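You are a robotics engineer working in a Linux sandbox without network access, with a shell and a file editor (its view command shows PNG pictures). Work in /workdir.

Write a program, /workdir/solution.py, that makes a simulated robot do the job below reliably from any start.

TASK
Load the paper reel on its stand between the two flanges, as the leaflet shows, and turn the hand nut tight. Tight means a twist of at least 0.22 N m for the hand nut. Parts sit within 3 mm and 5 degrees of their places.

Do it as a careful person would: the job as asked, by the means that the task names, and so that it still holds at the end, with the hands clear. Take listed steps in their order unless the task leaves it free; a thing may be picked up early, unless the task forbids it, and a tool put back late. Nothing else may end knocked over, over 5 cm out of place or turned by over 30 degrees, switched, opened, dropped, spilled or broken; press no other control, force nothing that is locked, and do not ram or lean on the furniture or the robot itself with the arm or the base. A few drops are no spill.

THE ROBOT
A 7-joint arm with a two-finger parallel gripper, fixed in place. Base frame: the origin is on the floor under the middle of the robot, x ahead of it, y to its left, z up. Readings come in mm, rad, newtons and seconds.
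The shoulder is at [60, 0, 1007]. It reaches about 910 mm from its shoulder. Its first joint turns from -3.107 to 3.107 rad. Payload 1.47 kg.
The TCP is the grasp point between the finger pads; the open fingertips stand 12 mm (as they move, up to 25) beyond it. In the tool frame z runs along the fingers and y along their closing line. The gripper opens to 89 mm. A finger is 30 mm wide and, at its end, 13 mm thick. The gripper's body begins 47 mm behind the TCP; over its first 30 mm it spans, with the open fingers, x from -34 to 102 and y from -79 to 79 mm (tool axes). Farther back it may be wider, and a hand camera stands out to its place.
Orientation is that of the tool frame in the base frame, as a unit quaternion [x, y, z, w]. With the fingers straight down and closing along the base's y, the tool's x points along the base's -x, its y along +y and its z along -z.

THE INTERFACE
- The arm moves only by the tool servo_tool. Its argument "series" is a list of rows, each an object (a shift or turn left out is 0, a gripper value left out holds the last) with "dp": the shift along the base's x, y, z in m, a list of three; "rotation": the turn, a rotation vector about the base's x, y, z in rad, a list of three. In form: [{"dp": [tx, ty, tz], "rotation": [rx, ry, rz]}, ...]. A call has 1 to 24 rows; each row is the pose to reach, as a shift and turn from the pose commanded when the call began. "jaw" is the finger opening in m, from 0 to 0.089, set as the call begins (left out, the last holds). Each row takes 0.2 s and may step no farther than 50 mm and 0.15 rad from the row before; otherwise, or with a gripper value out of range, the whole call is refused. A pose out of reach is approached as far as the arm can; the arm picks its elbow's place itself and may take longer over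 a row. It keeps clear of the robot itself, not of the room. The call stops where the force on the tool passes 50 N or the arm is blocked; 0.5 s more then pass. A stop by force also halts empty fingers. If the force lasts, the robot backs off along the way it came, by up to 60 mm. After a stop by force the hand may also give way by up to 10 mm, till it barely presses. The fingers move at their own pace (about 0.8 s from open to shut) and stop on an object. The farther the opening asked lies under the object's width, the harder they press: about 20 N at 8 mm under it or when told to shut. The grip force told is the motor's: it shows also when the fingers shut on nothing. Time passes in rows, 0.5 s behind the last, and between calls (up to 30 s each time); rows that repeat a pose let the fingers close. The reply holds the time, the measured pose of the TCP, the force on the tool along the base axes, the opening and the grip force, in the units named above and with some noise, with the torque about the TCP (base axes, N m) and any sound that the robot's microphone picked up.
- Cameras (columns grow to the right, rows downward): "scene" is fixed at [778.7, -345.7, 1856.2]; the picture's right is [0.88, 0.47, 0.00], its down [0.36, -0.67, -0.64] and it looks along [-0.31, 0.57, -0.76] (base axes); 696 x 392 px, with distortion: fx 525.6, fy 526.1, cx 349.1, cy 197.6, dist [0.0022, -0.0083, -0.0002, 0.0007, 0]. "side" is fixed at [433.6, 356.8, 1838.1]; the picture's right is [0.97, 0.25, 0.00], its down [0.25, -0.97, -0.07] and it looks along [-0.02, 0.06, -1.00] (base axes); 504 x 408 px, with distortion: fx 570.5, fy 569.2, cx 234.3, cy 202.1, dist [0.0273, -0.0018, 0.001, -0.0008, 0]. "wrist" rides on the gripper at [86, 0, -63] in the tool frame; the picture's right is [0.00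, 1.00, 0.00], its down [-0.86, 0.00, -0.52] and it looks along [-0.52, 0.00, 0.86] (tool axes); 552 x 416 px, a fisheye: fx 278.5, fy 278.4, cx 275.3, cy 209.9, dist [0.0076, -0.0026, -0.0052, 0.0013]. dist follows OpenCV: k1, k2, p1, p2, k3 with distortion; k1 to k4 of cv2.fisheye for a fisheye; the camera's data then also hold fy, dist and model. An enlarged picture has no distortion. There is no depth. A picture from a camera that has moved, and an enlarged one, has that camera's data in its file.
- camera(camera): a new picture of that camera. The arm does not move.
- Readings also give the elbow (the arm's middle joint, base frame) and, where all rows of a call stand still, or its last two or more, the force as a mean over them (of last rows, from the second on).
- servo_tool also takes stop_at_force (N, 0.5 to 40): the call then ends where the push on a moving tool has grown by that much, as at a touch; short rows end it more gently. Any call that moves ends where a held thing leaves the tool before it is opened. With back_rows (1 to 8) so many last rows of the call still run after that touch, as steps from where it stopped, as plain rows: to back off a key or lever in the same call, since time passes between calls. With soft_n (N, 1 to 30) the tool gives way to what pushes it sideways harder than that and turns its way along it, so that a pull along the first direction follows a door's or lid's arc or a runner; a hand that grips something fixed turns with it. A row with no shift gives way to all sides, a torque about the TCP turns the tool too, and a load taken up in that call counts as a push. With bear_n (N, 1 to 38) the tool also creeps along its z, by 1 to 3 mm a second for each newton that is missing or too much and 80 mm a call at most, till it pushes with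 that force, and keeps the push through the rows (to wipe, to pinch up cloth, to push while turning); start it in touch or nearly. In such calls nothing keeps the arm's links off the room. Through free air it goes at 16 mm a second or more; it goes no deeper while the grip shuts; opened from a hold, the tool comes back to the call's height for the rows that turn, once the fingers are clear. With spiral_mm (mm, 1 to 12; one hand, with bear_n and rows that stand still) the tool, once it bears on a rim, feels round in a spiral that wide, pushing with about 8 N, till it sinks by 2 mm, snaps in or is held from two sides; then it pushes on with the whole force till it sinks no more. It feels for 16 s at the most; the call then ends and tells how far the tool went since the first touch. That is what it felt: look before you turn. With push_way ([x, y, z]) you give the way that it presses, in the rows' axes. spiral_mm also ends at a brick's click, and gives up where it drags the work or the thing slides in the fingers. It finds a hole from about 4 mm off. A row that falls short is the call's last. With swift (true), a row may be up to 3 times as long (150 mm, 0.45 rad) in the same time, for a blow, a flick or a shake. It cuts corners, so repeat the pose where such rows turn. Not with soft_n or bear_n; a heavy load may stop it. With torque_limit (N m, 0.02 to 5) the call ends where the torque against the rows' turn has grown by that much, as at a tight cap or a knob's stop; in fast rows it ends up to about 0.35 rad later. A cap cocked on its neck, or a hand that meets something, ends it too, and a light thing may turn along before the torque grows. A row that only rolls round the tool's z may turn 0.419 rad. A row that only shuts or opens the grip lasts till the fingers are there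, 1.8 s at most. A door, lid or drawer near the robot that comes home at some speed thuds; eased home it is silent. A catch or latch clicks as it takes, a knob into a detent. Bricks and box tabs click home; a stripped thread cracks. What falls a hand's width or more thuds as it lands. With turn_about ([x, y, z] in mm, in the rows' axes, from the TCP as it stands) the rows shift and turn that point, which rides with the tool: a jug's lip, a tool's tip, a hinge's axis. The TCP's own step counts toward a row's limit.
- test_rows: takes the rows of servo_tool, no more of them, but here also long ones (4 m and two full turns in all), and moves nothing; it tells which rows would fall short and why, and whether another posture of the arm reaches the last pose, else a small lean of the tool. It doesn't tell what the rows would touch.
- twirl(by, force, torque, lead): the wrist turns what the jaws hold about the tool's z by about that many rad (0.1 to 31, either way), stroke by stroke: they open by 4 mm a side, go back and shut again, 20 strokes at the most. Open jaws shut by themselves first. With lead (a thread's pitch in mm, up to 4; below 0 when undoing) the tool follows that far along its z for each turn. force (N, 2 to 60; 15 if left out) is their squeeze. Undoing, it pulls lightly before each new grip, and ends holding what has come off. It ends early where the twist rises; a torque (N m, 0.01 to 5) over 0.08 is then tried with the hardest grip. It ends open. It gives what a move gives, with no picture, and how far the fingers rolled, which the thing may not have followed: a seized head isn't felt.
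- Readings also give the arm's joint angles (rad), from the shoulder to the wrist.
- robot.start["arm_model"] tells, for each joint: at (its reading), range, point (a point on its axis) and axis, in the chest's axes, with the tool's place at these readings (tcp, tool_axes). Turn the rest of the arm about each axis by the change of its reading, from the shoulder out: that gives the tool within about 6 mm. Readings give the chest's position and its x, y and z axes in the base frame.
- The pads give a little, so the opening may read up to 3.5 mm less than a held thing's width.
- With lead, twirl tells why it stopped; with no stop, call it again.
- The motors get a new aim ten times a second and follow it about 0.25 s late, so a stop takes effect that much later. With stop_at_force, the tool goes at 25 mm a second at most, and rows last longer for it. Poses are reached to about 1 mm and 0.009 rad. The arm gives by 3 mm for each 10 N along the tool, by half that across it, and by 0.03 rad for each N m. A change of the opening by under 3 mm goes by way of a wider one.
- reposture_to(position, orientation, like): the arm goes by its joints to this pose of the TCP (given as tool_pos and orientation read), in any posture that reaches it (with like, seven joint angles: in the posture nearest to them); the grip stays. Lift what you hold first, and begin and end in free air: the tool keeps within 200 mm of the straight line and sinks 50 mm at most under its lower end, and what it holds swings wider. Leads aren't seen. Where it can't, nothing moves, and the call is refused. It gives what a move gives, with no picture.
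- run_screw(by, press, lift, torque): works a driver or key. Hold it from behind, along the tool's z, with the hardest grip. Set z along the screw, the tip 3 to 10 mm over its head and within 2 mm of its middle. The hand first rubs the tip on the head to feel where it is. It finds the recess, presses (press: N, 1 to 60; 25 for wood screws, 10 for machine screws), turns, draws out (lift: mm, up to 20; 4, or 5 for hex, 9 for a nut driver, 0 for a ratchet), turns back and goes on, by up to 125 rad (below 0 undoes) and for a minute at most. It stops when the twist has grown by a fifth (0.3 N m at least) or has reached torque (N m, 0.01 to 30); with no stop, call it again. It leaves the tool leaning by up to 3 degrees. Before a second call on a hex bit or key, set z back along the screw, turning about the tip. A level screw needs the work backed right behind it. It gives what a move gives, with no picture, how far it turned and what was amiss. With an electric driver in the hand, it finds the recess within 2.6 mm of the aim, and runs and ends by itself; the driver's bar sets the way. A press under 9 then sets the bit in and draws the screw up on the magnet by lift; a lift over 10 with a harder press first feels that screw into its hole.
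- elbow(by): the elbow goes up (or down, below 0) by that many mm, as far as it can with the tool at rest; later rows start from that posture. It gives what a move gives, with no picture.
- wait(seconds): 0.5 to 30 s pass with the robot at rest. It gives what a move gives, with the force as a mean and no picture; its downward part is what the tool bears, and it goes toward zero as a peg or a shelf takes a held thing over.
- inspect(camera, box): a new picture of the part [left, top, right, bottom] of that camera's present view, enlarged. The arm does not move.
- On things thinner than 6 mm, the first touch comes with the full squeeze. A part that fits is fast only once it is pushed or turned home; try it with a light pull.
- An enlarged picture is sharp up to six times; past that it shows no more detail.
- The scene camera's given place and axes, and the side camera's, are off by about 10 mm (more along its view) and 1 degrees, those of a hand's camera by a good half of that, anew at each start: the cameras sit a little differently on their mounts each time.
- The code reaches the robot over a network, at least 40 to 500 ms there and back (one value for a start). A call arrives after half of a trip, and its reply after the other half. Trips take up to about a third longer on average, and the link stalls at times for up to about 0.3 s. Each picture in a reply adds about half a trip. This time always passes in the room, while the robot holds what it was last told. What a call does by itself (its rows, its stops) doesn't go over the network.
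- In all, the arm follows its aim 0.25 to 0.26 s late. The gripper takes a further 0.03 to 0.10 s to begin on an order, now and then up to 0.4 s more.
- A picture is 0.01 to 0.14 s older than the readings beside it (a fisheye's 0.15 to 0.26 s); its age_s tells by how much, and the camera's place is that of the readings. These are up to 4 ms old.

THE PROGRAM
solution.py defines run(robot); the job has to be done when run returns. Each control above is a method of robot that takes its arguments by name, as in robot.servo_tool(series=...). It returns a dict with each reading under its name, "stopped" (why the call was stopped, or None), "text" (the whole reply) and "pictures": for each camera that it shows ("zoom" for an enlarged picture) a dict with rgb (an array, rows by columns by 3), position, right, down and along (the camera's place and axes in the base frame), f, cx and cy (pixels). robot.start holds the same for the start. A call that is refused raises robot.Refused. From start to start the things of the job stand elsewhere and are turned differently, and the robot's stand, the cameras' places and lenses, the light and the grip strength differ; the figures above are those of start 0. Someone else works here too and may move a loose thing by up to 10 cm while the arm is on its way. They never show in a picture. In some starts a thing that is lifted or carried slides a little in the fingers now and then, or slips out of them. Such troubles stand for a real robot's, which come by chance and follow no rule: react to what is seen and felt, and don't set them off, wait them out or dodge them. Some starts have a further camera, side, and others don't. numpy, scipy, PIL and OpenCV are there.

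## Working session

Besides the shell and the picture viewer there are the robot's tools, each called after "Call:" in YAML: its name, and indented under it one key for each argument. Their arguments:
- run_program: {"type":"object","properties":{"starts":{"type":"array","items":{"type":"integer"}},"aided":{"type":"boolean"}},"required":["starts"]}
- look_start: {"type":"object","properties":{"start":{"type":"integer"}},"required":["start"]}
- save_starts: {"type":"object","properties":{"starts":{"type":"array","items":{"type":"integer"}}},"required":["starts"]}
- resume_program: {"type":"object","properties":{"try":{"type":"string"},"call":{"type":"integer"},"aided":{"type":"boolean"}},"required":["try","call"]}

Start 0 reads:
t: 0.0
tool_pos: [155.0, 335.6, 1097.3]
orientation: [0.0, 1.0, 0.0, 0.0]
force: [0.2, 0.1, -1.2]
ft_torque: [0.01, 0.0, -0.05]
gripper_width: 89.0
gripper_force: 0.2
joint angles: [1.279, -0.431, 0.012, 2.084, 0.005, 1.489, -1.852]
elbow: [37.3, -73.7, 1296.8]
chest position: [0.1, -0.1, 1007.0]
chest axes: [[1.0, 0.0, 0.0], [0.0, 1.0, 0.0], [0.0, 0.0, 1.0]]
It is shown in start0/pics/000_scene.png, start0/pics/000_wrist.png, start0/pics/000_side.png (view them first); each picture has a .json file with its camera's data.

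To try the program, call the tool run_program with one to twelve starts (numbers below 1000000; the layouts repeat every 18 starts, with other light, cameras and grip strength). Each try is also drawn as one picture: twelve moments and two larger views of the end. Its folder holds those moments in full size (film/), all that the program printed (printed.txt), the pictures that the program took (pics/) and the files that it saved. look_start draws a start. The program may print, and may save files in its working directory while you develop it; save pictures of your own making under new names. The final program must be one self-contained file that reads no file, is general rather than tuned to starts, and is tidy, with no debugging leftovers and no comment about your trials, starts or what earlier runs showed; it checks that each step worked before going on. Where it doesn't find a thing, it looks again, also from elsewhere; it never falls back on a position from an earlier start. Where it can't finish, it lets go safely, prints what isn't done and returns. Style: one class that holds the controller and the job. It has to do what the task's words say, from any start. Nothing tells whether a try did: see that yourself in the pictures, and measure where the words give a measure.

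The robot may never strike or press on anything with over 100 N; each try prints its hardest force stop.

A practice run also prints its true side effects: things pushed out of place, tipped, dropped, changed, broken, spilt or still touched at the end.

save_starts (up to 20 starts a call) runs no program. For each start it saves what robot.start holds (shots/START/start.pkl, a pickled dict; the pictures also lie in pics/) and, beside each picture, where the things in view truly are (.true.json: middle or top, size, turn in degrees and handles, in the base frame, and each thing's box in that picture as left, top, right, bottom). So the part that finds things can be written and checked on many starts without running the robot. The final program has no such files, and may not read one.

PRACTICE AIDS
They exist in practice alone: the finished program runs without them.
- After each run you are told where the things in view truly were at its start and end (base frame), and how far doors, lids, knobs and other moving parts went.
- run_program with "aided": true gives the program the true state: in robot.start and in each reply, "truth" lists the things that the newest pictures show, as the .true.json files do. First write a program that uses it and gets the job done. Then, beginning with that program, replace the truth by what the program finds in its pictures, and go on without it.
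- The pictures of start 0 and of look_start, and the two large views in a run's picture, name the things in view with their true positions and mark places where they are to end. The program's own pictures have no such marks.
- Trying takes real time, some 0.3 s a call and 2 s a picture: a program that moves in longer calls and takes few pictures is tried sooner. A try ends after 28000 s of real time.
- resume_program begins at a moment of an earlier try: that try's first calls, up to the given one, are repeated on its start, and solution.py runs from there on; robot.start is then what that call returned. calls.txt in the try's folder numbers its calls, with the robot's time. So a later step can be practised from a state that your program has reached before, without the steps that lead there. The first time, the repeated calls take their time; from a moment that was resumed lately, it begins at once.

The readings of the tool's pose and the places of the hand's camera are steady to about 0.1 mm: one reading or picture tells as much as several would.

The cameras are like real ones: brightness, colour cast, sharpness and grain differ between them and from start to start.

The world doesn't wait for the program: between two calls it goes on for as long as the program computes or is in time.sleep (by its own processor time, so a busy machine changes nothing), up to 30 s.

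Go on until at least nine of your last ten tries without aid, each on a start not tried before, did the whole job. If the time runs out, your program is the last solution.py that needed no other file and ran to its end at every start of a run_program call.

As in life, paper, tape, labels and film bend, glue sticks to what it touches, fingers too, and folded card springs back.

```bash
cd /workdir; ls -laR . | head -50; cat start0/pics/*.json; nproc; python3 -c "import cv2, scipy, numpy; print(cv2.__version__, scipy.__version__, numpy.__version__)"
```

```text
.:
total 16
drwxr-xr-x  4 agent agent 4096 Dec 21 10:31 .
drwxr-xr-x 22 root  root  4096 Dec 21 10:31 ..
drwxr-xr-x  2 agent agent 4096 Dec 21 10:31 pics
drwxr-xr-x  3 agent agent 4096 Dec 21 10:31 start0

./pics:
total 8
drwxr-xr-x 2 agent agent 4096 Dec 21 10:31 .
drwxr-xr-x 4 agent agent 4096 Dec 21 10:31 ..

./start0:
total 12
drwxr-xr-x 3 agent agent 4096 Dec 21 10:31 .
drwxr-xr-x 4 agent agent 4096 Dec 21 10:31 ..
drwxr-xr-x 2 agent agent 4096 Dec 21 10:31 pics

./start0/pics:
total 916
drwxr-xr-x 2 agent agent   4096 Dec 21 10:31 .
drwxr-xr-x 3 agent agent   4096 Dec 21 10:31 ..
-rw-r--r-- 1 agent agent    274 Jan  1  1970 000_scene.json
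-rw-r--r-- 1 agent agent 343421 Jan  1  1970 000_scene.png
-rw-r--r-- 1 agent agent    272 Jan  1  1970 000_side.json
-rw-r--r-- 1 agent agent 269054 Jan  1  1970 000_side.png
-rw-r--r-- 1 agent agent    269 Jan  1  1970 000_wrist.json
-rw-r--r-- 1 agent agent 302873 Jan  1  1970 000_wrist.png
{"position": [778.7, -345.7, 1856.2], "right": [0.8801, 0.4747, 0.0], "down": [0.3629, -0.6728, -0.6447], "along": [-0.306, 0.5674, -0.7645], "f": 525.6, "cx": 349.1, "cy": 197.6, "fy": 526.1, "dist": [0.0022, -0.0083, -0.0002, 0.0007, 0], "model": "radial", "age_s": 0.115}{"position": [433.6, 356.8, 1838.1], "right": [0.9673, 0.2535, 0.0], "down": [0.2529, -0.9652, -0.0669], "along": [-0.017, 0.0647, -0.9978], "f": 570.5, "cx": 234.3, "cy": 202.1, "fy": 569.2, "dist": [0.0273, -0.0018, 0.001, -0.0008, 0], "model": "radial", "age_s": 0.127}{"position": [68.5, 334.7, 1161.1], "right": [0.0004, 1.0, 0.0009], "down": [0.8561, -0.0008, 0.5168], "along": [0.5168, 0.0006, -0.8561], "f": 278.5, "cx": 275.3, "cy": 209.9, "fy": 278.4, "dist": [0.0076, -0.0026, -0.0052, 0.0013], "model": "fisheye", "age_s": 0.191}2
4.12.0 1.16.1 2.3.5
```

View /workdir/start0/pics/000_scene.png

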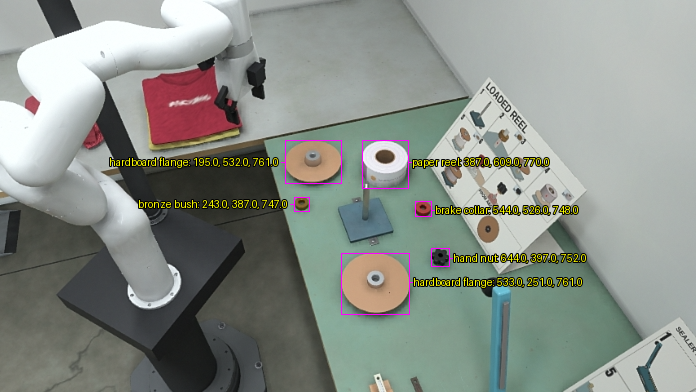

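View /workdir/start0/pics/000_wrist.png

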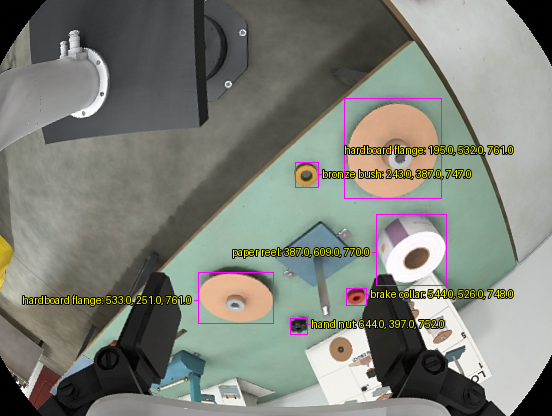

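View /workdir/start0/pics/000_side.png

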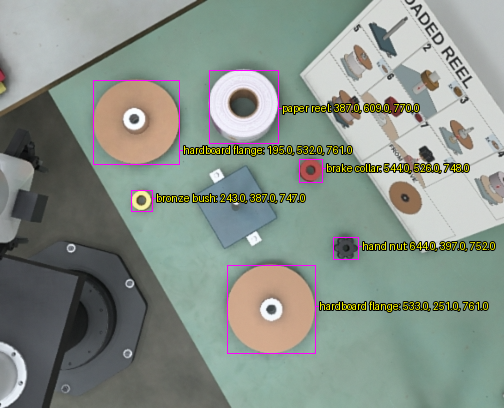

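Call:
save_starts:
  starts: [0,1,2,3,4,5,6,7,8,9,10,11,12,13,14,15,16,17]

```text
shots/0: start.pkl, pics/000_scene.true.json, pics/000_wrist.true.json, pics/000_side.true.json
shots/1: start.pkl, pics/000_scene.true.json, pics/000_wrist.true.json, pics/000_side.true.json
shots/2: start.pkl, pics/000_scene.true.json, pics/000_wrist.true.json, pics/000_side.true.json
shots/3: start.pkl, pics/000_scene.true.json, pics/000_wrist.true.json, pics/000_side.true.json
shots/4: start.pkl, pics/000_scene.true.json, pics/000_wrist.true.json, pics/000_side.true.json
shots/5: start.pkl, pics/000_scene.true.json, pics/000_wrist.true.json, pics/000_side.true.json
shots/6: start.pkl, pics/000_scene.true.json, pics/000_wrist.true.json, pics/000_side.true.json
shots/7: start.pkl, pics/000_scene.true.json, pics/000_wrist.true.json, pics/000_side.true.json
shots/8: start.pkl, pics/000_scene.true.json, pics/000_wrist.true.json, pics/000_side.true.json
shots/9: start.pkl, pics/000_scene.true.json, pics/000_wrist.true.json, pics/000_side.true.json
shots/10: start.pkl, pics/000_scene.true.json, pics/000_wrist.true.json, pics/000_side.true.json
shots/11: start.pkl, pics/000_scene.true.json, pics/000_wrist.true.json, pics/000_side.true.json
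shots/12: start.pkl, pics/000_scene.true.json, pics/000_wrist.true.json, pics/000_side.true.json
shots/13: start.pkl, pics/000_scene.true.json, pics/000_wrist.true.json, pics/000_side.true.json
shots/14: start.pkl, pics/000_scene.true.json, pics/000_wrist.true.json, pics/000_side.true.json
shots/15: start.pkl, pics/000_scene.true.json, pics/000_wrist.true.json, pics/000_side.true.json
shots/16: start.pkl, pics/000_scene.true.json, pics/000_wrist.true.json, pics/000_side.true.json
shots/17: start.pkl, pics/000_scene.true.json, pics/000_wrist.true.json, pics/000_side.true.json
```

```bash
cd /workdir; ls -R shots | head -40; cat shots/0/pics/*scene*.true.json; python3 -c "
import pickle
d=pickle.load(open('shots/0/start.pkl','rb'))
for k,v in d.items():
    if k!='pictures': print(k,':',v)
print({k:{a:(b if a!='rgb' else b.shape) for a,b in v.items()} for k,v in d['pictures'].items()})
"
```

```text
shots:
0
1
10
11
12
13
14
15
16
17
2
3
4
5
6
7
8
9

shots/0:
pics
start.pkl

shots/0/pics:
000_scene.json
000_scene.png
000_scene.true.json
000_side.json
000_side.png
000_side.true.json
000_wrist.json
000_wrist.png
000_wrist.true.json

shots/1:
pics
start.pkl

shots/1/pics:
{"time_s": 0.0, "things": [{"name": "bronze bush", "centre": [243.0, 387.0, 747.0], "size": [38.0, 36.0, 14.0], "yaw": -139.0, "tilt": 0, "foot_top_z": [740.0, 754.0], "box": [294, 197, 309, 211]}, {"name": "hardboard flange", "centre": [195.0, 532.0, 761.0], "size": [164.0, 164.0, 42.0], "yaw": -41.0, "tilt": 0, "foot_top_z": [740.0, 782.0], "box": [285, 140, 341, 183]}, {"name": "paper reel", "centre": [387.0, 609.0, 770.0], "size": [128.0, 128.0, 60.0], "yaw": 121.0, "tilt": 0, "foot_top_z": [740.0, 800.0], "box": [362, 140, 408, 188]}, {"name": "hardboard flange", "centre": [533.0, 251.0, 761.0], "size":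 [164.0, 164.0, 42.0], "yaw": -55.0, "tilt": 180, "foot_top_z": [740.0, 782.0], "box": [341, 253, 409, 314]}, {"name": "brake collar", "centre": [544.0, 526.0, 748.0], "size": [42.0, 40.0, 16.0], "yaw": 60.0, "tilt": 0, "foot_top_z": [740.0, 756.0], "box": [415, 201, 431, 216]}, {"name": "hand nut", "centre": [644.0, 397.0, 752.0], "size": [45.0, 41.0, 24.0], "yaw": 133.0, "tilt": 0, "foot_top_z": [740.0, 764.0], "box": [431, 248, 449, 266]}]}stopped : None
text : t: 0.0
tool_pos: [155.0, 335.6, 1097.3]
orientation: [0.0, 1.0, 0.0, 0.0]
force: [0.2, 0.1, -1.2]
ft_torque: [0.01, 0.0, -0.05]
gripper_width: 89.0
gripper_force: 0.2
joint angles: [1.279, -0.431, 0.012, 2.084, 0.005, 1.489, -1.852]
elbow: [37.3, -73.7, 1296.8]
chest position: [0.1, -0.1, 1007.0]
chest axes: [[1.0, 0.0, 0.0], [0.0, 1.0, 0.0], [0.0, 0.0, 1.0]]
t : 0.0
tool_pos : [155.0, 335.6, 1097.3]
orientation : [0.0, 1.0, 0.0, 0.0]
force : [0.2, 0.1, -1.2]
ft_torque : [0.01, 0.0, -0.05]
gripper_width : 89.0
gripper_force : 0.2
joint angles : [1.279, -0.431, 0.012, 2.084, 0.005, 1.489, -1.852]
elbow : [37.3, -73.7, 1296.8]
chest position : [0.1, -0.1, 1007.0]
chest axes : [[1.0, 0.0, 0.0], [0.0, 1.0, 0.0], [0.0, 0.0, 1.0]]
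arm_model : {'at': [1.27968, -0.43127, 0.01187, 2.08462, 0.00489, 1.48842, -1.85145], 'range': [[-3.05433, 3.05433], [-2.02458, 2.05949], [-3.05433, 3.05433], [-0.05236, 3.15905], [-3.05433, 3.05433], [-1.65806, 3.10669], [-3.05433, 3.05433]], 'point': [[60.0, 0.0, 0.0], [60.0, 0.0, 0.0], [24.8, -117.3, 266.2], [37.9, -71.5, 288.1], [133.9, 262.7, 337.1], [133.9, 262.7, 337.1], [155.0, 335.7, 240.1]], 'axis': [[0.0, 0.0, 1.0], [-0.9579, 0.2871, 0.0], [-0.12, -0.4004, 0.9084], [-0.9609, 0.2767, -0.005], [0.2762, 0.9576, -0.0824], [-0.9608, 0.2771, 0.0], [0.0, -0.0002, -1.0]], 'slides': [False, False, False, False, False, False, False], 'tcp': [155.0, 335.7, 90.3], 'tool_axes': [[-1.0, 0.0001, 0.0], [0.0001, 1.0, -0.0002], [0.0, -0.0002, -1.0]]}
{'scene': {'position': array([ 778.7, -345.7, 1856.2]), 'right': array([0.8801, 0.4747, 0.    ]), 'down': array([ 0.3629, -0.6728, -0.6447]), 'along': array([-0.306 ,  0.5674, -0.7645]), 'f': 525.6, 'cx': 349.1, 'cy': 197.6, 'fy': 526.1, 'dist': array([ 0.0022, -0.0083, -0.0002,  0.0007,  0.    ]), 'model': 'radial', 'age_s': 0.115, 'rgb': (392, 696, 3)}, 'wrist': {'position': array([  68.5,  334.7, 1161.1]), 'right': array([4.e-04, 1.e+00, 9.e-04]), 'down': array([ 8.561e-01, -8.000e-04,  5.168e-01]), 'along': array([ 5.168e-01,  6.000e-04, -8.561e-01]), 'f': 278.5, 'cx': 275.3, 'cy': 209.9, 'fy': 278.4, 'dist': array([ 0.0076, -0.0026, -0.0052,  0.0013]), 'model': 'fisheye', 'age_s': 0.191, 'rgb': (416, 552, 3)}, 'side': {'position': array([ 433.6,  356.8, 1838.1]), 'right': array([0.9673, 0.2535, 0.    ]), 'down': array([ 0.2529, -0.9652, -0.0669]), 'along': array([-0.017 ,  0.0647, -0.9978]), 'f': 570.5, 'cx': 234.3, 'cy': 202.1, 'fy': 569.2, 'dist': array([ 0.0273, -0.0018,  0.001 , -0.0008,  0.    ]), 'model': 'radial', 'age_s':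 0.127, 'rgb': (408, 504, 3)}}
```

```bash
cd /workdir; cat > /tmp/m.py <<'E'
import pickle, json, numpy as np, cv2
ims=[]
for s in range(18):
    d=pickle.load(open(f'shots/{s}/start.pkl','rb'))
    print(s, d['tool_pos'], d['orientation'], d['joint angles'], d['chest position'], {k:(v['rgb'].shape, np.round(v['position']), v['f']) for k,v in d['pictures'].items()})
    t=json.load(open(f'shots/{s}/pics/000_scene.true.json'))
    for x in t['things']: print('    ',x['name'],x['centre'],x['size'],x['yaw'],x['tilt'],x['foot_top_z'])
    im=cv2.resize(d['pictures']['scene']['rgb'],(640,380))[:,:,::-1].copy()
    cv2.putText(im,str(s),(5,25),0,1,(0,0,255),2)
    ims.append(im)
for k in range(2):
    cv2.imwrite(f'/tmp/m{k}.png',np.vstack([np.hstack(ims[9*k+3*i:9*k+3*i+3]) for i in range(3)]))
E
python3 /tmp/m.py
```

```text
0 [155.0, 335.6, 1097.3] [0.0, 1.0, 0.0, 0.0] [1.279, -0.431, 0.012, 2.084, 0.005, 1.489, -1.852] [0.1, -0.1, 1007.0] {'scene': ((392, 696, 3), array([ 779., -346., 1856.]), 525.6), 'wrist': ((416, 552, 3), array([  68.,  335., 1161.]), 278.5), 'side': ((408, 504, 3), array([ 434.,  357., 1838.]), 570.5)}
     bronze bush [243.0, 387.0, 747.0] [38.0, 36.0, 14.0] -139.0 0 [740.0, 754.0]
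     hardboard flange [195.0, 532.0, 761.0] [164.0, 164.0, 42.0] -41.0 0 [740.0, 782.0]
     paper reel [387.0, 609.0, 770.0] [128.0, 128.0, 60.0] 121.0 0 [740.0, 800.0]
     hardboard flange [533.0, 251.0, 761.0] [164.0, 164.0, 42.0] -55.0 180 [740.0, 782.0]
     brake collar [544.0, 526.0, 748.0] [42.0, 40.0, 16.0] 60.0 0 [740.0, 756.0]
     hand nut [644.0, 397.0, 752.0] [45.0, 41.0, 24.0] 133.0 0 [740.0, 764.0]
1 [87.2, 373.8, 1111.7] [0.0, 1.0, 0.0, 0.0] [1.489, -0.337, 0.007, 1.965, 0.002, 1.513, -1.646] [0.1, 0.2, 1006.9] {'scene': ((392, 696, 3), array([ 477., -323., 1370.]), 446.5), 'wrist': ((416, 552, 3), array([1.000e+00, 3.750e+02, 1.175e+03]), 278.5), 'side': ((408, 504, 3), array([ 292.,  297., 1784.]), 541.4)}
     bronze bush [643.0, 368.0, 747.0] [38.0, 36.0, 14.0] 53.0 0 [740.0, 754.0]
     hardboard flange [224.0, 514.0, 761.0] [164.0, 164.0, 42.0] -42.0 0 [740.0, 782.0]
     paper reel [436.0, 579.0, 770.0] [128.0, 128.0, 60.0] 47.0 0 [740.0, 800.0]
     hardboard flange [563.0, 237.0, 761.0] [164.0, 164.0, 42.0] -60.0 180 [740.0, 782.0]
     brake collar [532.0, 476.0, 748.0] [42.0, 40.0, 16.0] 36.0 0 [740.0, 756.0]
     hand nut [721.0, 395.0, 752.0] [45.0, 41.0, 24.0] -55.0 0 [740.0, 764.0]
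2 [200.8, 368.7, 1136.0] [0.0, 1.0, 0.0, 0.0] [1.161, -0.257, 0.037, 1.822, 0.009, 1.576, -1.946] [-0.1, 0.0, 1006.9] {'scene': ((392, 696, 3), array([ 470., -110., 1558.]), 513.4), 'wrist': ((416, 552, 3), array([ 115.,  368., 1200.]), 278.5), 'side': ((408, 504, 3), array([ 394.,  620., 1758.]), 579.1)}
     bronze bush [398.0, 439.0, 747.0] [38.0, 36.0, 14.0] 24.0 0 [740.0, 754.0]
     hardboard flange [122.0, 491.0, 761.0] [164.0, 164.0, 42.0] -84.0 0 [740.0, 782.0]
     paper reel [289.0, 644.0, 770.0] [128.0, 128.0, 60.0] -45.0 0 [740.0, 800.0]
     hardboard flange [358.0, 268.0, 761.0] [164.0, 164.0, 42.0] -33.0 180 [740.0, 782.0]
     brake collar [359.0, 520.0, 748.0] [42.0, 40.0, 16.0] 16.0 0 [740.0, 756.0]
     hand nut [533.0, 419.0, 752.0] [45.0, 41.0, 24.0] 33.0 0 [740.0, 764.0]
3 [318.9, 335.3, 1179.0] [0.0, 1.0, 0.0, 0.0] [0.894, -0.115, 0.017, 1.555, 0.002, 1.702, -2.231] [-0.0, 0.0, 1007.0] {'scene': ((392, 696, 3), array([-330.,  539., 1409.]), 457.8), 'wrist': ((416, 552, 3), array([ 232.,  336., 1243.]), 278.5), 'side': ((408, 504, 3), array([ 609.,  481., 1806.]), 579.1)}
     bronze bush [724.0, 281.0, 747.0] [38.0, 36.0, 14.0] -81.0 0 [740.0, 754.0]
     hardboard flange [192.0, 439.0, 761.0] [164.0, 164.0, 42.0] -44.0 0 [740.0, 782.0]
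     paper reel [330.0, 643.0, 770.0] [128.0, 128.0, 60.0] -26.0 0 [740.0, 800.0]
     hardboard flange [489.0, 193.0, 761.0] [164.0, 164.0, 42.0] -80.0 180 [740.0, 782.0]
     brake collar [497.0, 489.0, 748.0] [42.0, 40.0, 16.0] 48.0 0 [740.0, 756.0]
     hand nut [657.0, 392.0, 752.0] [45.0, 41.0, 24.0] -35.0 0 [740.0, 764.0]
4 [364.0, 390.8, 1097.8] [0.0, 1.0, 0.0, 0.0] [0.899, 0.065, 0.01, 1.59, 0.0, 1.487, -2.232] [-0.1, -0.0, 1007.0] {'scene': ((392, 696, 3), array([ 666.,  -98., 1436.]), 506.1), 'wrist': ((416, 552, 3), array([ 277.,  390., 1161.]), 278.5), 'side': ((408, 504, 3), array([ 342.,  638., 1778.]), 448.1)}
     bronze bush [390.0, 554.0, 747.0] [38.0, 36.0, 14.0] -41.0 0 [740.0, 754.0]
     hardboard flange [111.0, 578.0, 761.0] [164.0, 164.0, 42.0] 39.0 0 [740.0, 782.0]
     paper reel [275.0, 688.0, 770.0] [128.0, 128.0, 60.0] -55.0 0 [740.0, 800.0]
     hardboard flange [360.0, 316.0, 761.0] [164.0, 164.0, 42.0] -20.0 180 [740.0, 782.0]
     brake collar [458.0, 512.0, 748.0] [42.0, 40.0, 16.0] 179.0 0 [740.0, 756.0]
     hand nut [561.0, 348.0, 752.0] [45.0, 41.0, 24.0] 119.0 0 [740.0, 764.0]
5 [294.2, 127.1, 1182.7] [0.0, 1.0, 0.0, 0.0] [1.063, -0.667, -0.307, 1.95, -0.194, 1.829, -2.374] [-0.1, -0.0, 1007.1] {'scene': ((392, 696, 3), array([-334.,  826., 1438.]), 410.3), 'wrist': ((416, 552, 3), array([ 207.,  127., 1246.]), 278.5), 'side': ((408, 504, 3), array([ 126.,  376., 1804.]), 579.1)}
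     bronze bush [385.0, 582.0, 747.0] [38.0, 36.0, 14.0] -113.0 0 [740.0, 754.0]
     hardboard flange [125.0, 580.0, 761.0] [164.0, 164.0, 42.0] -43.0 0 [740.0, 782.0]
     paper reel [302.0, 710.0, 770.0] [128.0, 128.0, 60.0] -65.0 0 [740.0, 800.0]
     hardboard flange [401.0, 325.0, 761.0] [164.0, 164.0, 42.0] -50.0 180 [740.0, 782.0]
     brake collar [481.0, 456.0, 748.0] [42.0, 40.0, 16.0] -84.0 0 [740.0, 756.0]
     hand nut [611.0, 448.0, 752.0] [45.0, 41.0, 24.0] -44.0 0 [740.0, 764.0]
6 [54.9, 459.3, 1181.4] [0.0, 1.0, 0.0, 0.0] [1.578, 0.016, 0.005, 1.401, 0.0, 1.724, -1.56] [-0.1, -0.2, 1007.2] {'scene': ((392, 696, 3), array([-473.,  508., 1426.]), 497.5), 'wrist': ((416, 552, 3), array([ -31.,  460., 1244.]), 278.5), 'side': ((408, 504, 3), array([ 307.,  150., 1768.]), 578.4)}
     bronze bush [608.0, 434.0, 747.0] [38.0, 36.0, 14.0] -47.0 0 [740.0, 754.0]
     hardboard flange [57.0, 595.0, 761.0] [164.0, 164.0, 42.0] -46.0 0 [740.0, 782.0]
     paper reel [227.0, 736.0, 770.0] [128.0, 128.0, 60.0] -72.0 0 [740.0, 800.0]
     hardboard flange [366.0, 394.0, 761.0] [164.0, 164.0, 42.0] -60.0 180 [740.0, 782.0]
     brake collar [324.0, 647.0, 748.0] [42.0, 40.0, 16.0] 73.0 0 [740.0, 756.0]
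     hand nut [474.0, 492.0, 752.0] [45.0, 41.0, 24.0] 156.0 0 [740.0, 764.0]
7 [24.9, 508.7, 1122.3] [-0.001, 1.0, 0.0, 0.0] [1.635, 0.136, 0.005, 1.429, -0.002, 1.576, -1.503] [-0.1, -0.0, 1007.1] {'scene': ((392, 696, 3), array([ 562., -141., 1577.]), 524.9), 'wrist': ((416, 552, 3), array([ -61.,  508., 1186.]), 278.5), 'side': ((408, 504, 3), array([ 166.,  357., 1845.]), 555.1)}
     bronze bush [208.0, 412.0, 747.0] [38.0, 36.0, 14.0] -56.0 0 [740.0, 754.0]
     hardboard flange [95.0, 566.0, 761.0] [164.0, 164.0, 42.0] -48.0 0 [740.0, 782.0]
     paper reel [339.0, 611.0, 770.0] [128.0, 128.0, 60.0] 145.0 0 [740.0, 800.0]
     hardboard flange [452.0, 340.0, 761.0] [164.0, 164.0, 42.0] -81.0 180 [740.0, 782.0]
     brake collar [477.0, 557.0, 748.0] [42.0, 40.0, 16.0] -176.0 0 [740.0, 756.0]
     hand nut [642.0, 406.0, 752.0] [45.0, 41.0, 24.0] 130.0 0 [740.0, 764.0]
8 [360.6, 201.0, 1177.3] [-0.001, 1.0, 0.0, 0.0] [1.011, -0.346, -0.312, 1.759, -0.106, 1.712, -2.443] [0.0, -0.1, 1006.8] {'scene': ((392, 696, 3), array([-283.,  671., 1928.]), 525.6), 'wrist': ((416, 552, 3), array([ 275.,  200., 1241.]), 278.5), 'side': ((408, 504, 3), array([ 186.,   87., 2116.]), 579.1)}
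     bronze bush [683.0, 255.0, 747.0] [38.0, 36.0, 14.0] -96.0 0 [740.0, 754.0]
     hardboard flange [194.0, 509.0, 761.0] [164.0, 164.0, 42.0] 72.0 0 [740.0, 782.0]
     paper reel [330.0, 664.0, 770.0] [128.0, 128.0, 60.0] -39.0 0 [740.0, 800.0]
     hardboard flange [360.0, 304.0, 761.0] [164.0, 164.0, 42.0] -36.0 180 [740.0, 782.0]
     brake collar [478.0, 385.0, 748.0] [42.0, 40.0, 16.0] 66.0 0 [740.0, 756.0]
     hand nut [530.0, 522.0, 752.0] [45.0, 41.0, 24.0] 112.0 0 [740.0, 764.0]
9 [290.5, 414.1, 1125.2] [0.0, 1.0, 0.0, 0.0] [1.058, 0.005, 0.005, 1.58, 0.0, 1.555, -2.079] [-0.0, -0.1, 1007.1] {'scene': ((392, 696, 3), array([ 570., -242., 1466.]), 449.9), 'wrist': ((416, 552, 3), array([ 204.,  415., 1189.]), 278.5), 'side': ((408, 504, 3), array([ 677.,  401., 1761.]), 520.1)}
     bronze bush [412.0, 510.0, 747.0] [38.0, 36.0, 14.0] 128.0 0 [740.0, 754.0]
     hardboard flange [138.0, 529.0, 761.0] [164.0, 164.0, 42.0] -37.0 0 [740.0, 782.0]
     paper reel [298.0, 647.0, 770.0] [128.0, 128.0, 60.0] 165.0 0 [740.0, 800.0]
     hardboard flange [467.0, 218.0, 761.0] [164.0, 164.0, 42.0] -75.0 180 [740.0, 782.0]
     brake collar [555.0, 373.0, 748.0] [42.0, 40.0, 16.0] 54.0 0 [740.0, 756.0]
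     hand nut [592.0, 455.0, 752.0] [45.0, 41.0, 24.0] -24.0 0 [740.0, 764.0]
10 [120.7, 411.9, 1145.0] [0.0, 1.0, 0.0, 0.0] [1.415, -0.176, 0.007, 1.719, 0.002, 1.599, -1.719] [-0.2, -0.1, 1007.0] {'scene': ((392, 696, 3), array([ 323., -261., 1413.]), 499.8), 'wrist': ((416, 552, 3), array([  35.,  412., 1208.]), 278.5), 'side': ((408, 504, 3), array([ 249.,  221., 1796.]), 579.1)}
     bronze bush [454.0, 520.0, 747.0] [38.0, 36.0, 14.0] 69.0 0 [740.0, 754.0]
     hardboard flange [91.0, 611.0, 761.0] [164.0, 164.0, 42.0] 104.0 0 [740.0, 782.0]
     paper reel [241.0, 757.0, 770.0] [128.0, 128.0, 60.0] -43.0 0 [740.0, 800.0]
     hardboard flange [350.0, 354.0, 761.0] [164.0, 164.0, 42.0] -74.0 180 [740.0, 782.0]
     brake collar [387.0, 569.0, 748.0] [42.0, 40.0, 16.0] -154.0 0 [740.0, 756.0]
     hand nut [583.0, 315.0, 752.0] [45.0, 41.0, 24.0] 159.0 0 [740.0, 764.0]
11 [469.8, 253.7, 1089.4] [0.0, 1.0, 0.0, 0.0] [0.489, 0.014, 0.066, 1.674, -0.002, 1.454, -2.587] [0.0, -0.1, 1006.9] {'scene': ((392, 696, 3), array([-258.,  516., 1620.]), 401.0), 'wrist': ((416, 552, 3), array([ 384.,  253., 1153.]), 278.5), 'side': ((408, 504, 3), array([   6.,  140., 2101.]), 579.1)}
     bronze bush [358.0, 456.0, 747.0] [38.0, 36.0, 14.0] -105.0 0 [740.0, 754.0]
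     hardboard flange [74.0, 554.0, 761.0] [164.0, 164.0, 42.0] 147.0 0 [740.0, 782.0]
     paper reel [258.0, 628.0, 770.0] [128.0, 128.0, 60.0] 49.0 0 [740.0, 800.0]
     hardboard flange [422.0, 237.0, 761.0] [164.0, 164.0, 42.0] -59.0 180 [740.0, 782.0]
     brake collar [485.0, 379.0, 748.0] [42.0, 40.0, 16.0] 124.0 0 [740.0, 756.0]
     hand nut [587.0, 382.0, 752.0] [45.0, 41.0, 24.0] -96.0 0 [740.0, 764.0]
     new element [573.0, -28.0, 756.0] [226.0, 14.0, 4.0] -45.0 0 [754.0, 758.0]
12 [386.2, -255.0, 1081.6] [0.0, 1.0, 0.0, 0.0] [-0.613, -0.218, -0.044, 1.943, -0.009, 1.417, 2.487] [-0.1, 0.0, 1007.0] {'scene': ((392, 696, 3), array([ 271.,  819., 1785.]), 525.6), 'wrist': ((416, 552, 3), array([ 300., -254., 1145.]), 278.5), 'side': ((408, 504, 3), array([ 351.,  224., 1766.]), 571.2)}
     bronze bush [701.0, -77.0, 747.0] [38.0, 36.0, 14.0] 175.0 0 [740.0, 754.0]
     hardboard flange [467.0, 188.0, 761.0] [164.0, 164.0, 42.0] 9.0 0 [740.0, 782.0]
     paper reel [653.0, 172.0, 770.0] [128.0, 128.0, 60.0] 99.0 0 [740.0, 800.0]
     hardboard flange [501.0, -176.0, 761.0] [164.0, 164.0, 42.0] -112.0 180 [740.0, 782.0]
     brake collar [630.0, -18.0, 748.0] [42.0, 40.0, 16.0] 62.0 0 [740.0, 756.0]
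     hand nut [719.0, -304.0, 752.0] [45.0, 41.0, 24.0] -58.0 0 [740.0, 764.0]
     new element [435.0, -525.0, 756.0] [226.0, 14.0, 4.0] -90.0 0 [754.0, 758.0]
13 [117.3, 412.2, 1105.0] [0.0, 1.0, 0.0, 0.0] [1.426, -0.204, 0.005, 1.862, 0.002, 1.484, -1.71] [-0.1, 0.3, 1007.0] {'scene': ((392, 696, 3), array([ 622.,  -87., 1549.]), 444.0), 'wrist': ((416, 552, 3), array([  32.,  412., 1169.]), 278.5), 'side': ((408, 504, 3), array([ 397.,  572., 1804.]), 392.0)}
     bronze bush [655.0, 337.0, 747.0] [38.0, 36.0, 14.0] -137.0 0 [740.0, 754.0]
     hardboard flange [178.0, 582.0, 761.0] [164.0, 164.0, 42.0] 138.0 0 [740.0, 782.0]
     paper reel [326.0, 718.0, 770.0] [128.0, 128.0, 60.0] 21.0 0 [740.0, 800.0]
     hardboard flange [377.0, 428.0, 761.0] [164.0, 164.0, 42.0] -28.0 180 [740.0, 782.0]
     brake collar [438.0, 579.0, 748.0] [42.0, 40.0, 16.0] 155.0 0 [740.0, 756.0]
     hand nut [598.0, 443.0, 752.0] [45.0, 41.0, 24.0] 113.0 0 [740.0, 764.0]
14 [289.9, 413.7, 1132.8] [0.0, 1.0, 0.0, 0.0] [1.056, 0.01, 0.007, 1.553, 0.0, 1.578, -2.079] [0.1, 0.0, 1007.0] {'scene': ((392, 696, 3), array([-285.,  492., 1467.]), 525.6), 'wrist': ((416, 552, 3), array([ 203.,  413., 1197.]), 278.5), 'side': ((408, 504, 3), array([ 510., -106., 2065.]), 579.1)}
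     bronze bush [314.0, 304.0, 747.0] [38.0, 36.0, 14.0] 29.0 0 [740.0, 754.0]
     hardboard flange [268.0, 469.0, 761.0] [164.0, 164.0, 42.0] 138.0 0 [740.0, 782.0]
     paper reel [382.0, 600.0, 770.0] [128.0, 128.0, 60.0] 39.0 0 [740.0, 800.0]
     hardboard flange [481.0, 242.0, 761.0] [164.0, 164.0, 42.0] -56.0 180 [740.0, 782.0]
     brake collar [605.0, 358.0, 748.0] [42.0, 40.0, 16.0] 104.0 0 [740.0, 756.0]
     hand nut [623.0, 458.0, 752.0] [45.0, 41.0, 24.0] 138.0 0 [740.0, 764.0]
15 [364.3, 97.2, 1098.0] [0.0, 1.0, 0.0, 0.0] [1.204, -0.693, -0.592, 2.136, -0.365, 1.606, -2.428] [-0.0, -0.1, 1006.9] {'scene': ((392, 696, 3), array([-611.,  539., 1730.]), 525.6), 'wrist': ((416, 552, 3), array([ 278.,   96., 1162.]), 278.5), 'side': ((408, 504, 3), array([ 189.,   86., 1750.]), 579.1)}
     bronze bush [635.0, 424.0, 747.0] [38.0, 36.0, 14.0] 36.0 0 [740.0, 754.0]
     hardboard flange [169.0, 430.0, 761.0] [164.0, 164.0, 42.0] 48.0 0 [740.0, 782.0]
     paper reel [243.0, 660.0, 770.0] [128.0, 128.0, 60.0] 106.0 0 [740.0, 800.0]
     hardboard flange [391.0, 308.0, 761.0] [164.0, 164.0, 42.0] -44.0 180 [740.0, 782.0]
     brake collar [594.0, 287.0, 748.0] [42.0, 40.0, 16.0] -1.0 0 [740.0, 756.0]
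     hand nut [520.0, 361.0, 752.0] [45.0, 41.0, 24.0] 115.0 0 [740.0, 764.0]
     new element [573.0, -28.0, 756.0] [226.0, 14.0, 4.0] -45.0 0 [754.0, 758.0]
16 [381.6, 88.4, 1114.3] [0.0, 1.0, 0.0, 0.0] [1.264, -0.668, -0.653, 2.047, -0.387, 1.649, -2.45] [-0.1, -0.1, 1007.1] {'scene': ((392, 696, 3), array([-135.,  611., 1539.]), 423.1), 'wrist': ((416, 552, 3), array([ 296.,   88., 1178.]), 278.5), 'side': ((408, 504, 3), array([ 446.,  -87., 2064.]), 579.1)}
     bronze bush [627.0, 197.0, 747.0] [38.0, 36.0, 14.0] -136.0 0 [740.0, 754.0]
     hardboard flange [256.0, 435.0, 761.0] [164.0, 164.0, 42.0] -8.0 0 [740.0, 782.0]
     paper reel [475.0, 553.0, 770.0] [128.0, 128.0, 60.0] -4.0 0 [740.0, 800.0]
     hardboard flange [471.0, 262.0, 761.0] [164.0, 164.0, 42.0] -43.0 180 [740.0, 782.0]
     brake collar [587.0, 442.0, 748.0] [42.0, 40.0, 16.0] 121.0 0 [740.0, 756.0]
     hand nut [579.0, 340.0, 752.0] [45.0, 41.0, 24.0] 175.0 0 [740.0, 764.0]
17 [144.7, 398.0, 1091.3] [0.0, 1.0, 0.0, 0.0] [1.358, -0.239, 0.003, 1.936, 0.0, 1.445, -1.782] [-0.0, 0.2, 1007.0] {'scene': ((392, 696, 3), array([ 371., -322., 1931.]), 525.6), 'wrist': ((416, 552, 3), array([  58.,  397., 1155.]), 278.5), 'side': ((408, 504, 3), array([ 108.,  419., 1804.]), 491.0)}
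     bronze bush [295.0, 329.0, 747.0] [38.0, 36.0, 14.0] 84.0 0 [740.0, 754.0]
     hardboard flange [160.0, 506.0, 761.0] [164.0, 164.0, 42.0] 125.0 0 [740.0, 782.0]
     paper reel [249.0, 683.0, 770.0] [128.0, 128.0, 60.0] 56.0 0 [740.0, 800.0]
     hardboard flange [480.0, 288.0, 761.0] [164.0, 164.0, 42.0] -30.0 180 [740.0, 782.0]
     brake collar [345.0, 573.0, 748.0] [42.0, 40.0, 16.0] 151.0 0 [740.0, 756.0]
     hand nut [570.0, 425.0, 752.0] [45.0, 41.0, 24.0] -33.0 0 [740.0, 764.0]
```

View /tmp/m0.png

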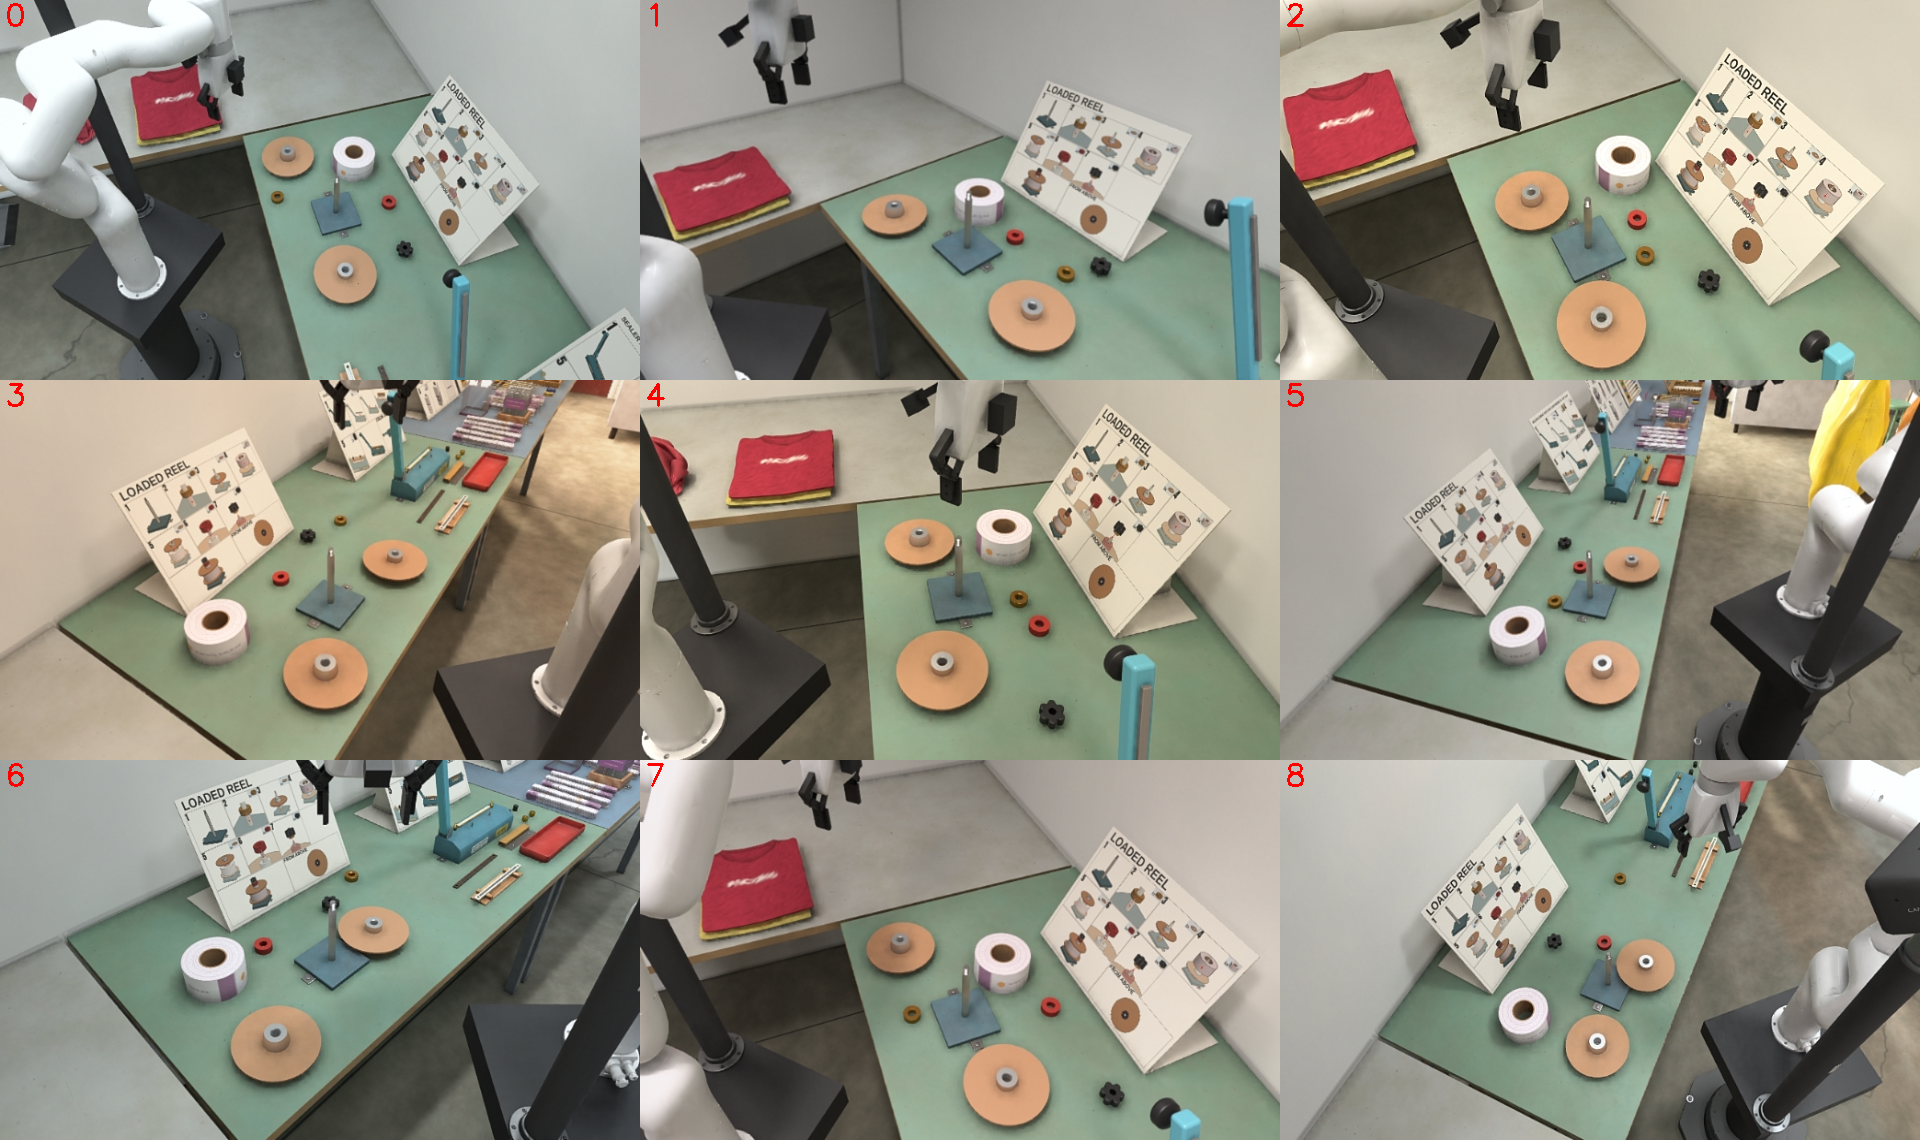

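View /tmp/m1.png

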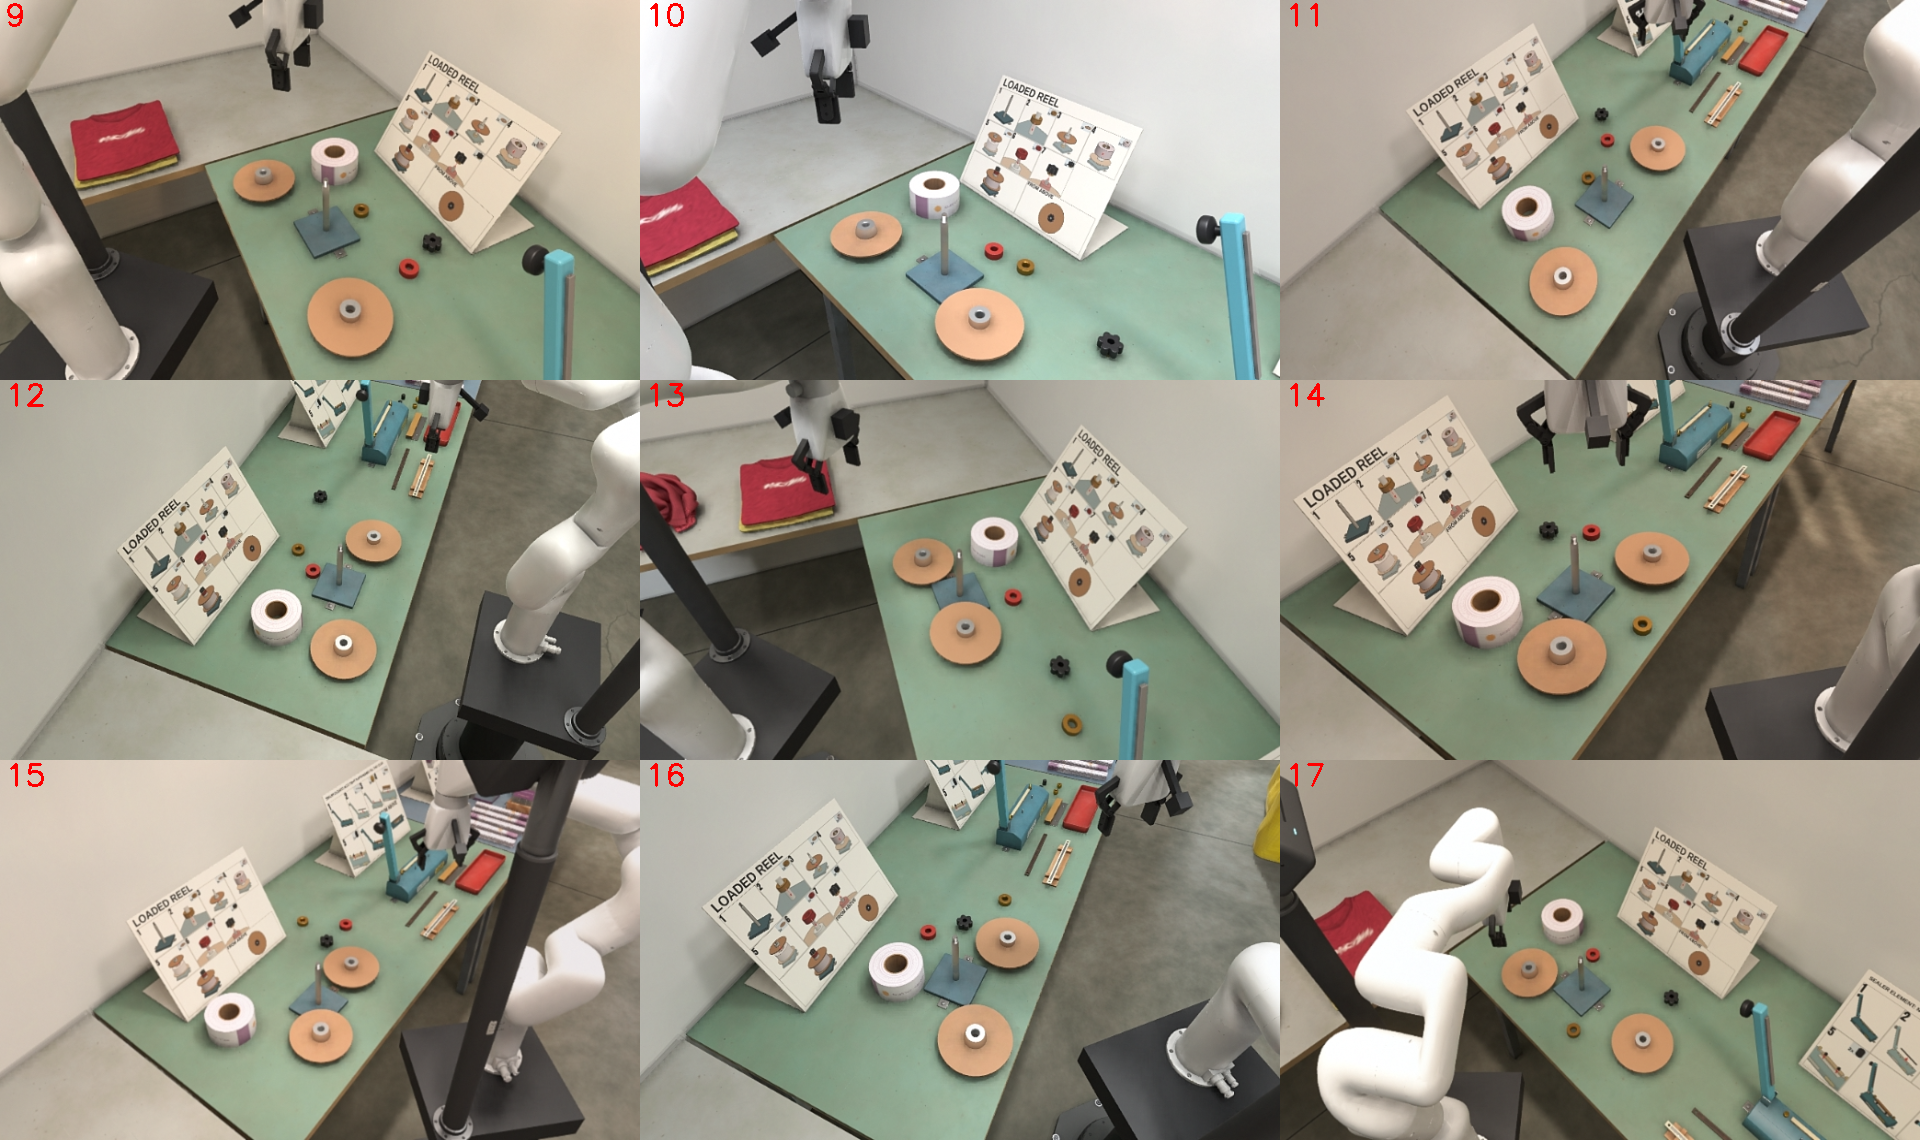

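```bash
cd /workdir; cat > solution.py <<'E'
import numpy as np, cv2
def run(robot):
    def z(name, cam, box):
        r = robot.inspect(camera=cam, box=box)
        p = r['pictures']['zoom']
        print(name, p['rgb'].shape, {k:v for k,v in p.items() if k!='rgb'})
        cv2.imwrite(name+'.png', p['rgb'][:,:,::-1])
    z('leaf', 'scene', [390,70,610,270])
    z('leaf_a', 'scene', [410,90,520,180])
    z('leaf_b', 'scene', [490,110,600,200])
    z('leaf_c', 'scene', [400,160,530,260])
    z('stand', 'scene', [310,180,400,285])
    z('flA', 'scene', [230,180,320,250])
    z('flB', 'scene', [370,275,485,370])
    z('reel', 'scene', [330,170,430,260])
    z('small', 'scene', [440,245,530,300])
E
```

```text
(no output)
```

Call:
run_program:
  starts: [1]

```text
start 1: the program ran to its end; ended at 1 s after 9 calls; force stops 0; side effects: none; picture: runs/002_start1/film.png
truly, at the start (base frame, mm): bronze bush middle [643.0, 368.0, 747.0], turned 53.0 degrees; hardboard flange middle [224.0, 514.0, 761.0], turned -42.0 degrees; paper reel middle [436.0, 579.0, 770.0], turned 47.0 degrees; hardboard flange middle [563.0, 237.0, 761.0], turned -60.0 degrees; brake collar middle [532.0, 476.0, 748.0], turned 36.0 degrees; hand nut middle [721.0, 395.0, 752.0], turned -55.0 degrees
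truly, at the end (base frame, mm): bronze bush middle [643.0, 368.0, 747.0], turned 53.0 degrees; hardboard flange middle [224.0, 514.0, 761.0], turned -42.0 degrees; paper reel middle [436.0, 579.0, 770.0], turned 47.0 degrees; hardboard flange middle [563.0, 237.0, 761.0], turned -60.0 degrees; brake collar middle [532.0, 476.0, 748.0], turned 36.0 degrees; hand nut middle [721.0, 395.0, 752.0], turned -55.0 degrees
leaf (390, 696, 3) {'position': array([ 477.4, -323.2, 1370.2]), 'right': array([0.9932, 0.1161, 0.    ]), 'down': array([ 0.0622, -0.5322, -0.8444]), 'along': array([-0.0981,  0.8386, -0.5358]), 'f': 870.6, 'cx': 53.9, 'cy': 248.4, 'age_s': 0.04}
leaf_a (390, 696, 3) {'position': array([ 477.4, -323.2, 1370.2]), 'right': array([0.9932, 0.1161, 0.    ]), 'down': array([ 0.0622, -0.5322, -0.8444]), 'along': array([-0.0981,  0.8386, -0.5358]), 'f': 1933.7, 'cx': -153.6, 'cy': 465.3, 'age_s': 0.023}
leaf_b (390, 696, 3) {'position': array([ 477.4, -323.2, 1370.2]), 'right': array([0.9932, 0.1161, 0.    ]), 'down': array([ 0.0622, -0.5322, -0.8444]), 'along': array([-0.0981,  0.8386, -0.5358]), 'f': 1933.7, 'cx': -499.6, 'cy': 378.8, 'age_s': 0.026}
leaf_c (390, 696, 3) {'position': array([ 477.4, -323.2, 1370.2]), 'right': array([0.9932, 0.1161, 0.    ]), 'down': array([ 0.0622, -0.5322, -0.8444]), 'along': array([-0.0981,  0.8386, -0.5358]), 'f': 1739.7, 'cx': -103.2, 'cy': 146.4, 'age_s': 0.042}
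stand (390, 696, 3) {'position': array([ 477.4, -323.2, 1370.2]), 'right': array([0.9932, 0.1161, 0.    ]), 'down': array([ 0.0622, -0.5322, -0.8444]), 'along': array([-0.0981,  0.8386, -0.5358]), 'f': 1657.2, 'cx': 326.1, 'cy': 65.3, 'age_s': 0.048}
flA (390, 696, 3) {'position': array([ 477.4, -323.2, 1370.2]), 'right': array([0.9932, 0.1161, 0.    ]), 'down': array([ 0.0622, -0.5322, -0.8444]), 'along': array([-0.0981,  0.8386, -0.5358]), 'f': 2485.8, 'cx': 760.6, 'cy': 98.0, 'age_s': 0.045}
flB (390, 696, 3) {'position': array([ 477.4, -323.2, 1370.2]), 'right': array([0.9932, 0.1161, 0.    ]), 'down': array([ 0.0622, -0.5322, -0.8444]), 'along': array([-0.0981,  0.8386, -0.5358]), 'f': 1830.8, 'cx': 26.8, 'cy': -317.1, 'age_s': 0.041}
reel (390, 696, 3) {'position': array([ 477.4, -323.2, 1370.2]), 'right': array([0.9932, 0.1161, 0.    ]), 'down': array([ 0.0622, -0.5322, -0.8444]), 'along': array([-0.0981,  0.8386, -0.5358]), 'f': 1933.7, 'cx': 214.0, 'cy': 119.2, 'age_s': 0.047}
small (390, 696, 3) {'position': array([ 477.4, -323.2, 1370.2]), 'right': array([0.9932, 0.1161, 0.    ]), 'down': array([ 0.0622, -0.5322, -0.8444]), 'along': array([-0.0981,  0.8386, -0.5358]), 'f': 3169.2, 'cx': -616.0, 'cy': -336.4, 'age_s': 0.044}
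```

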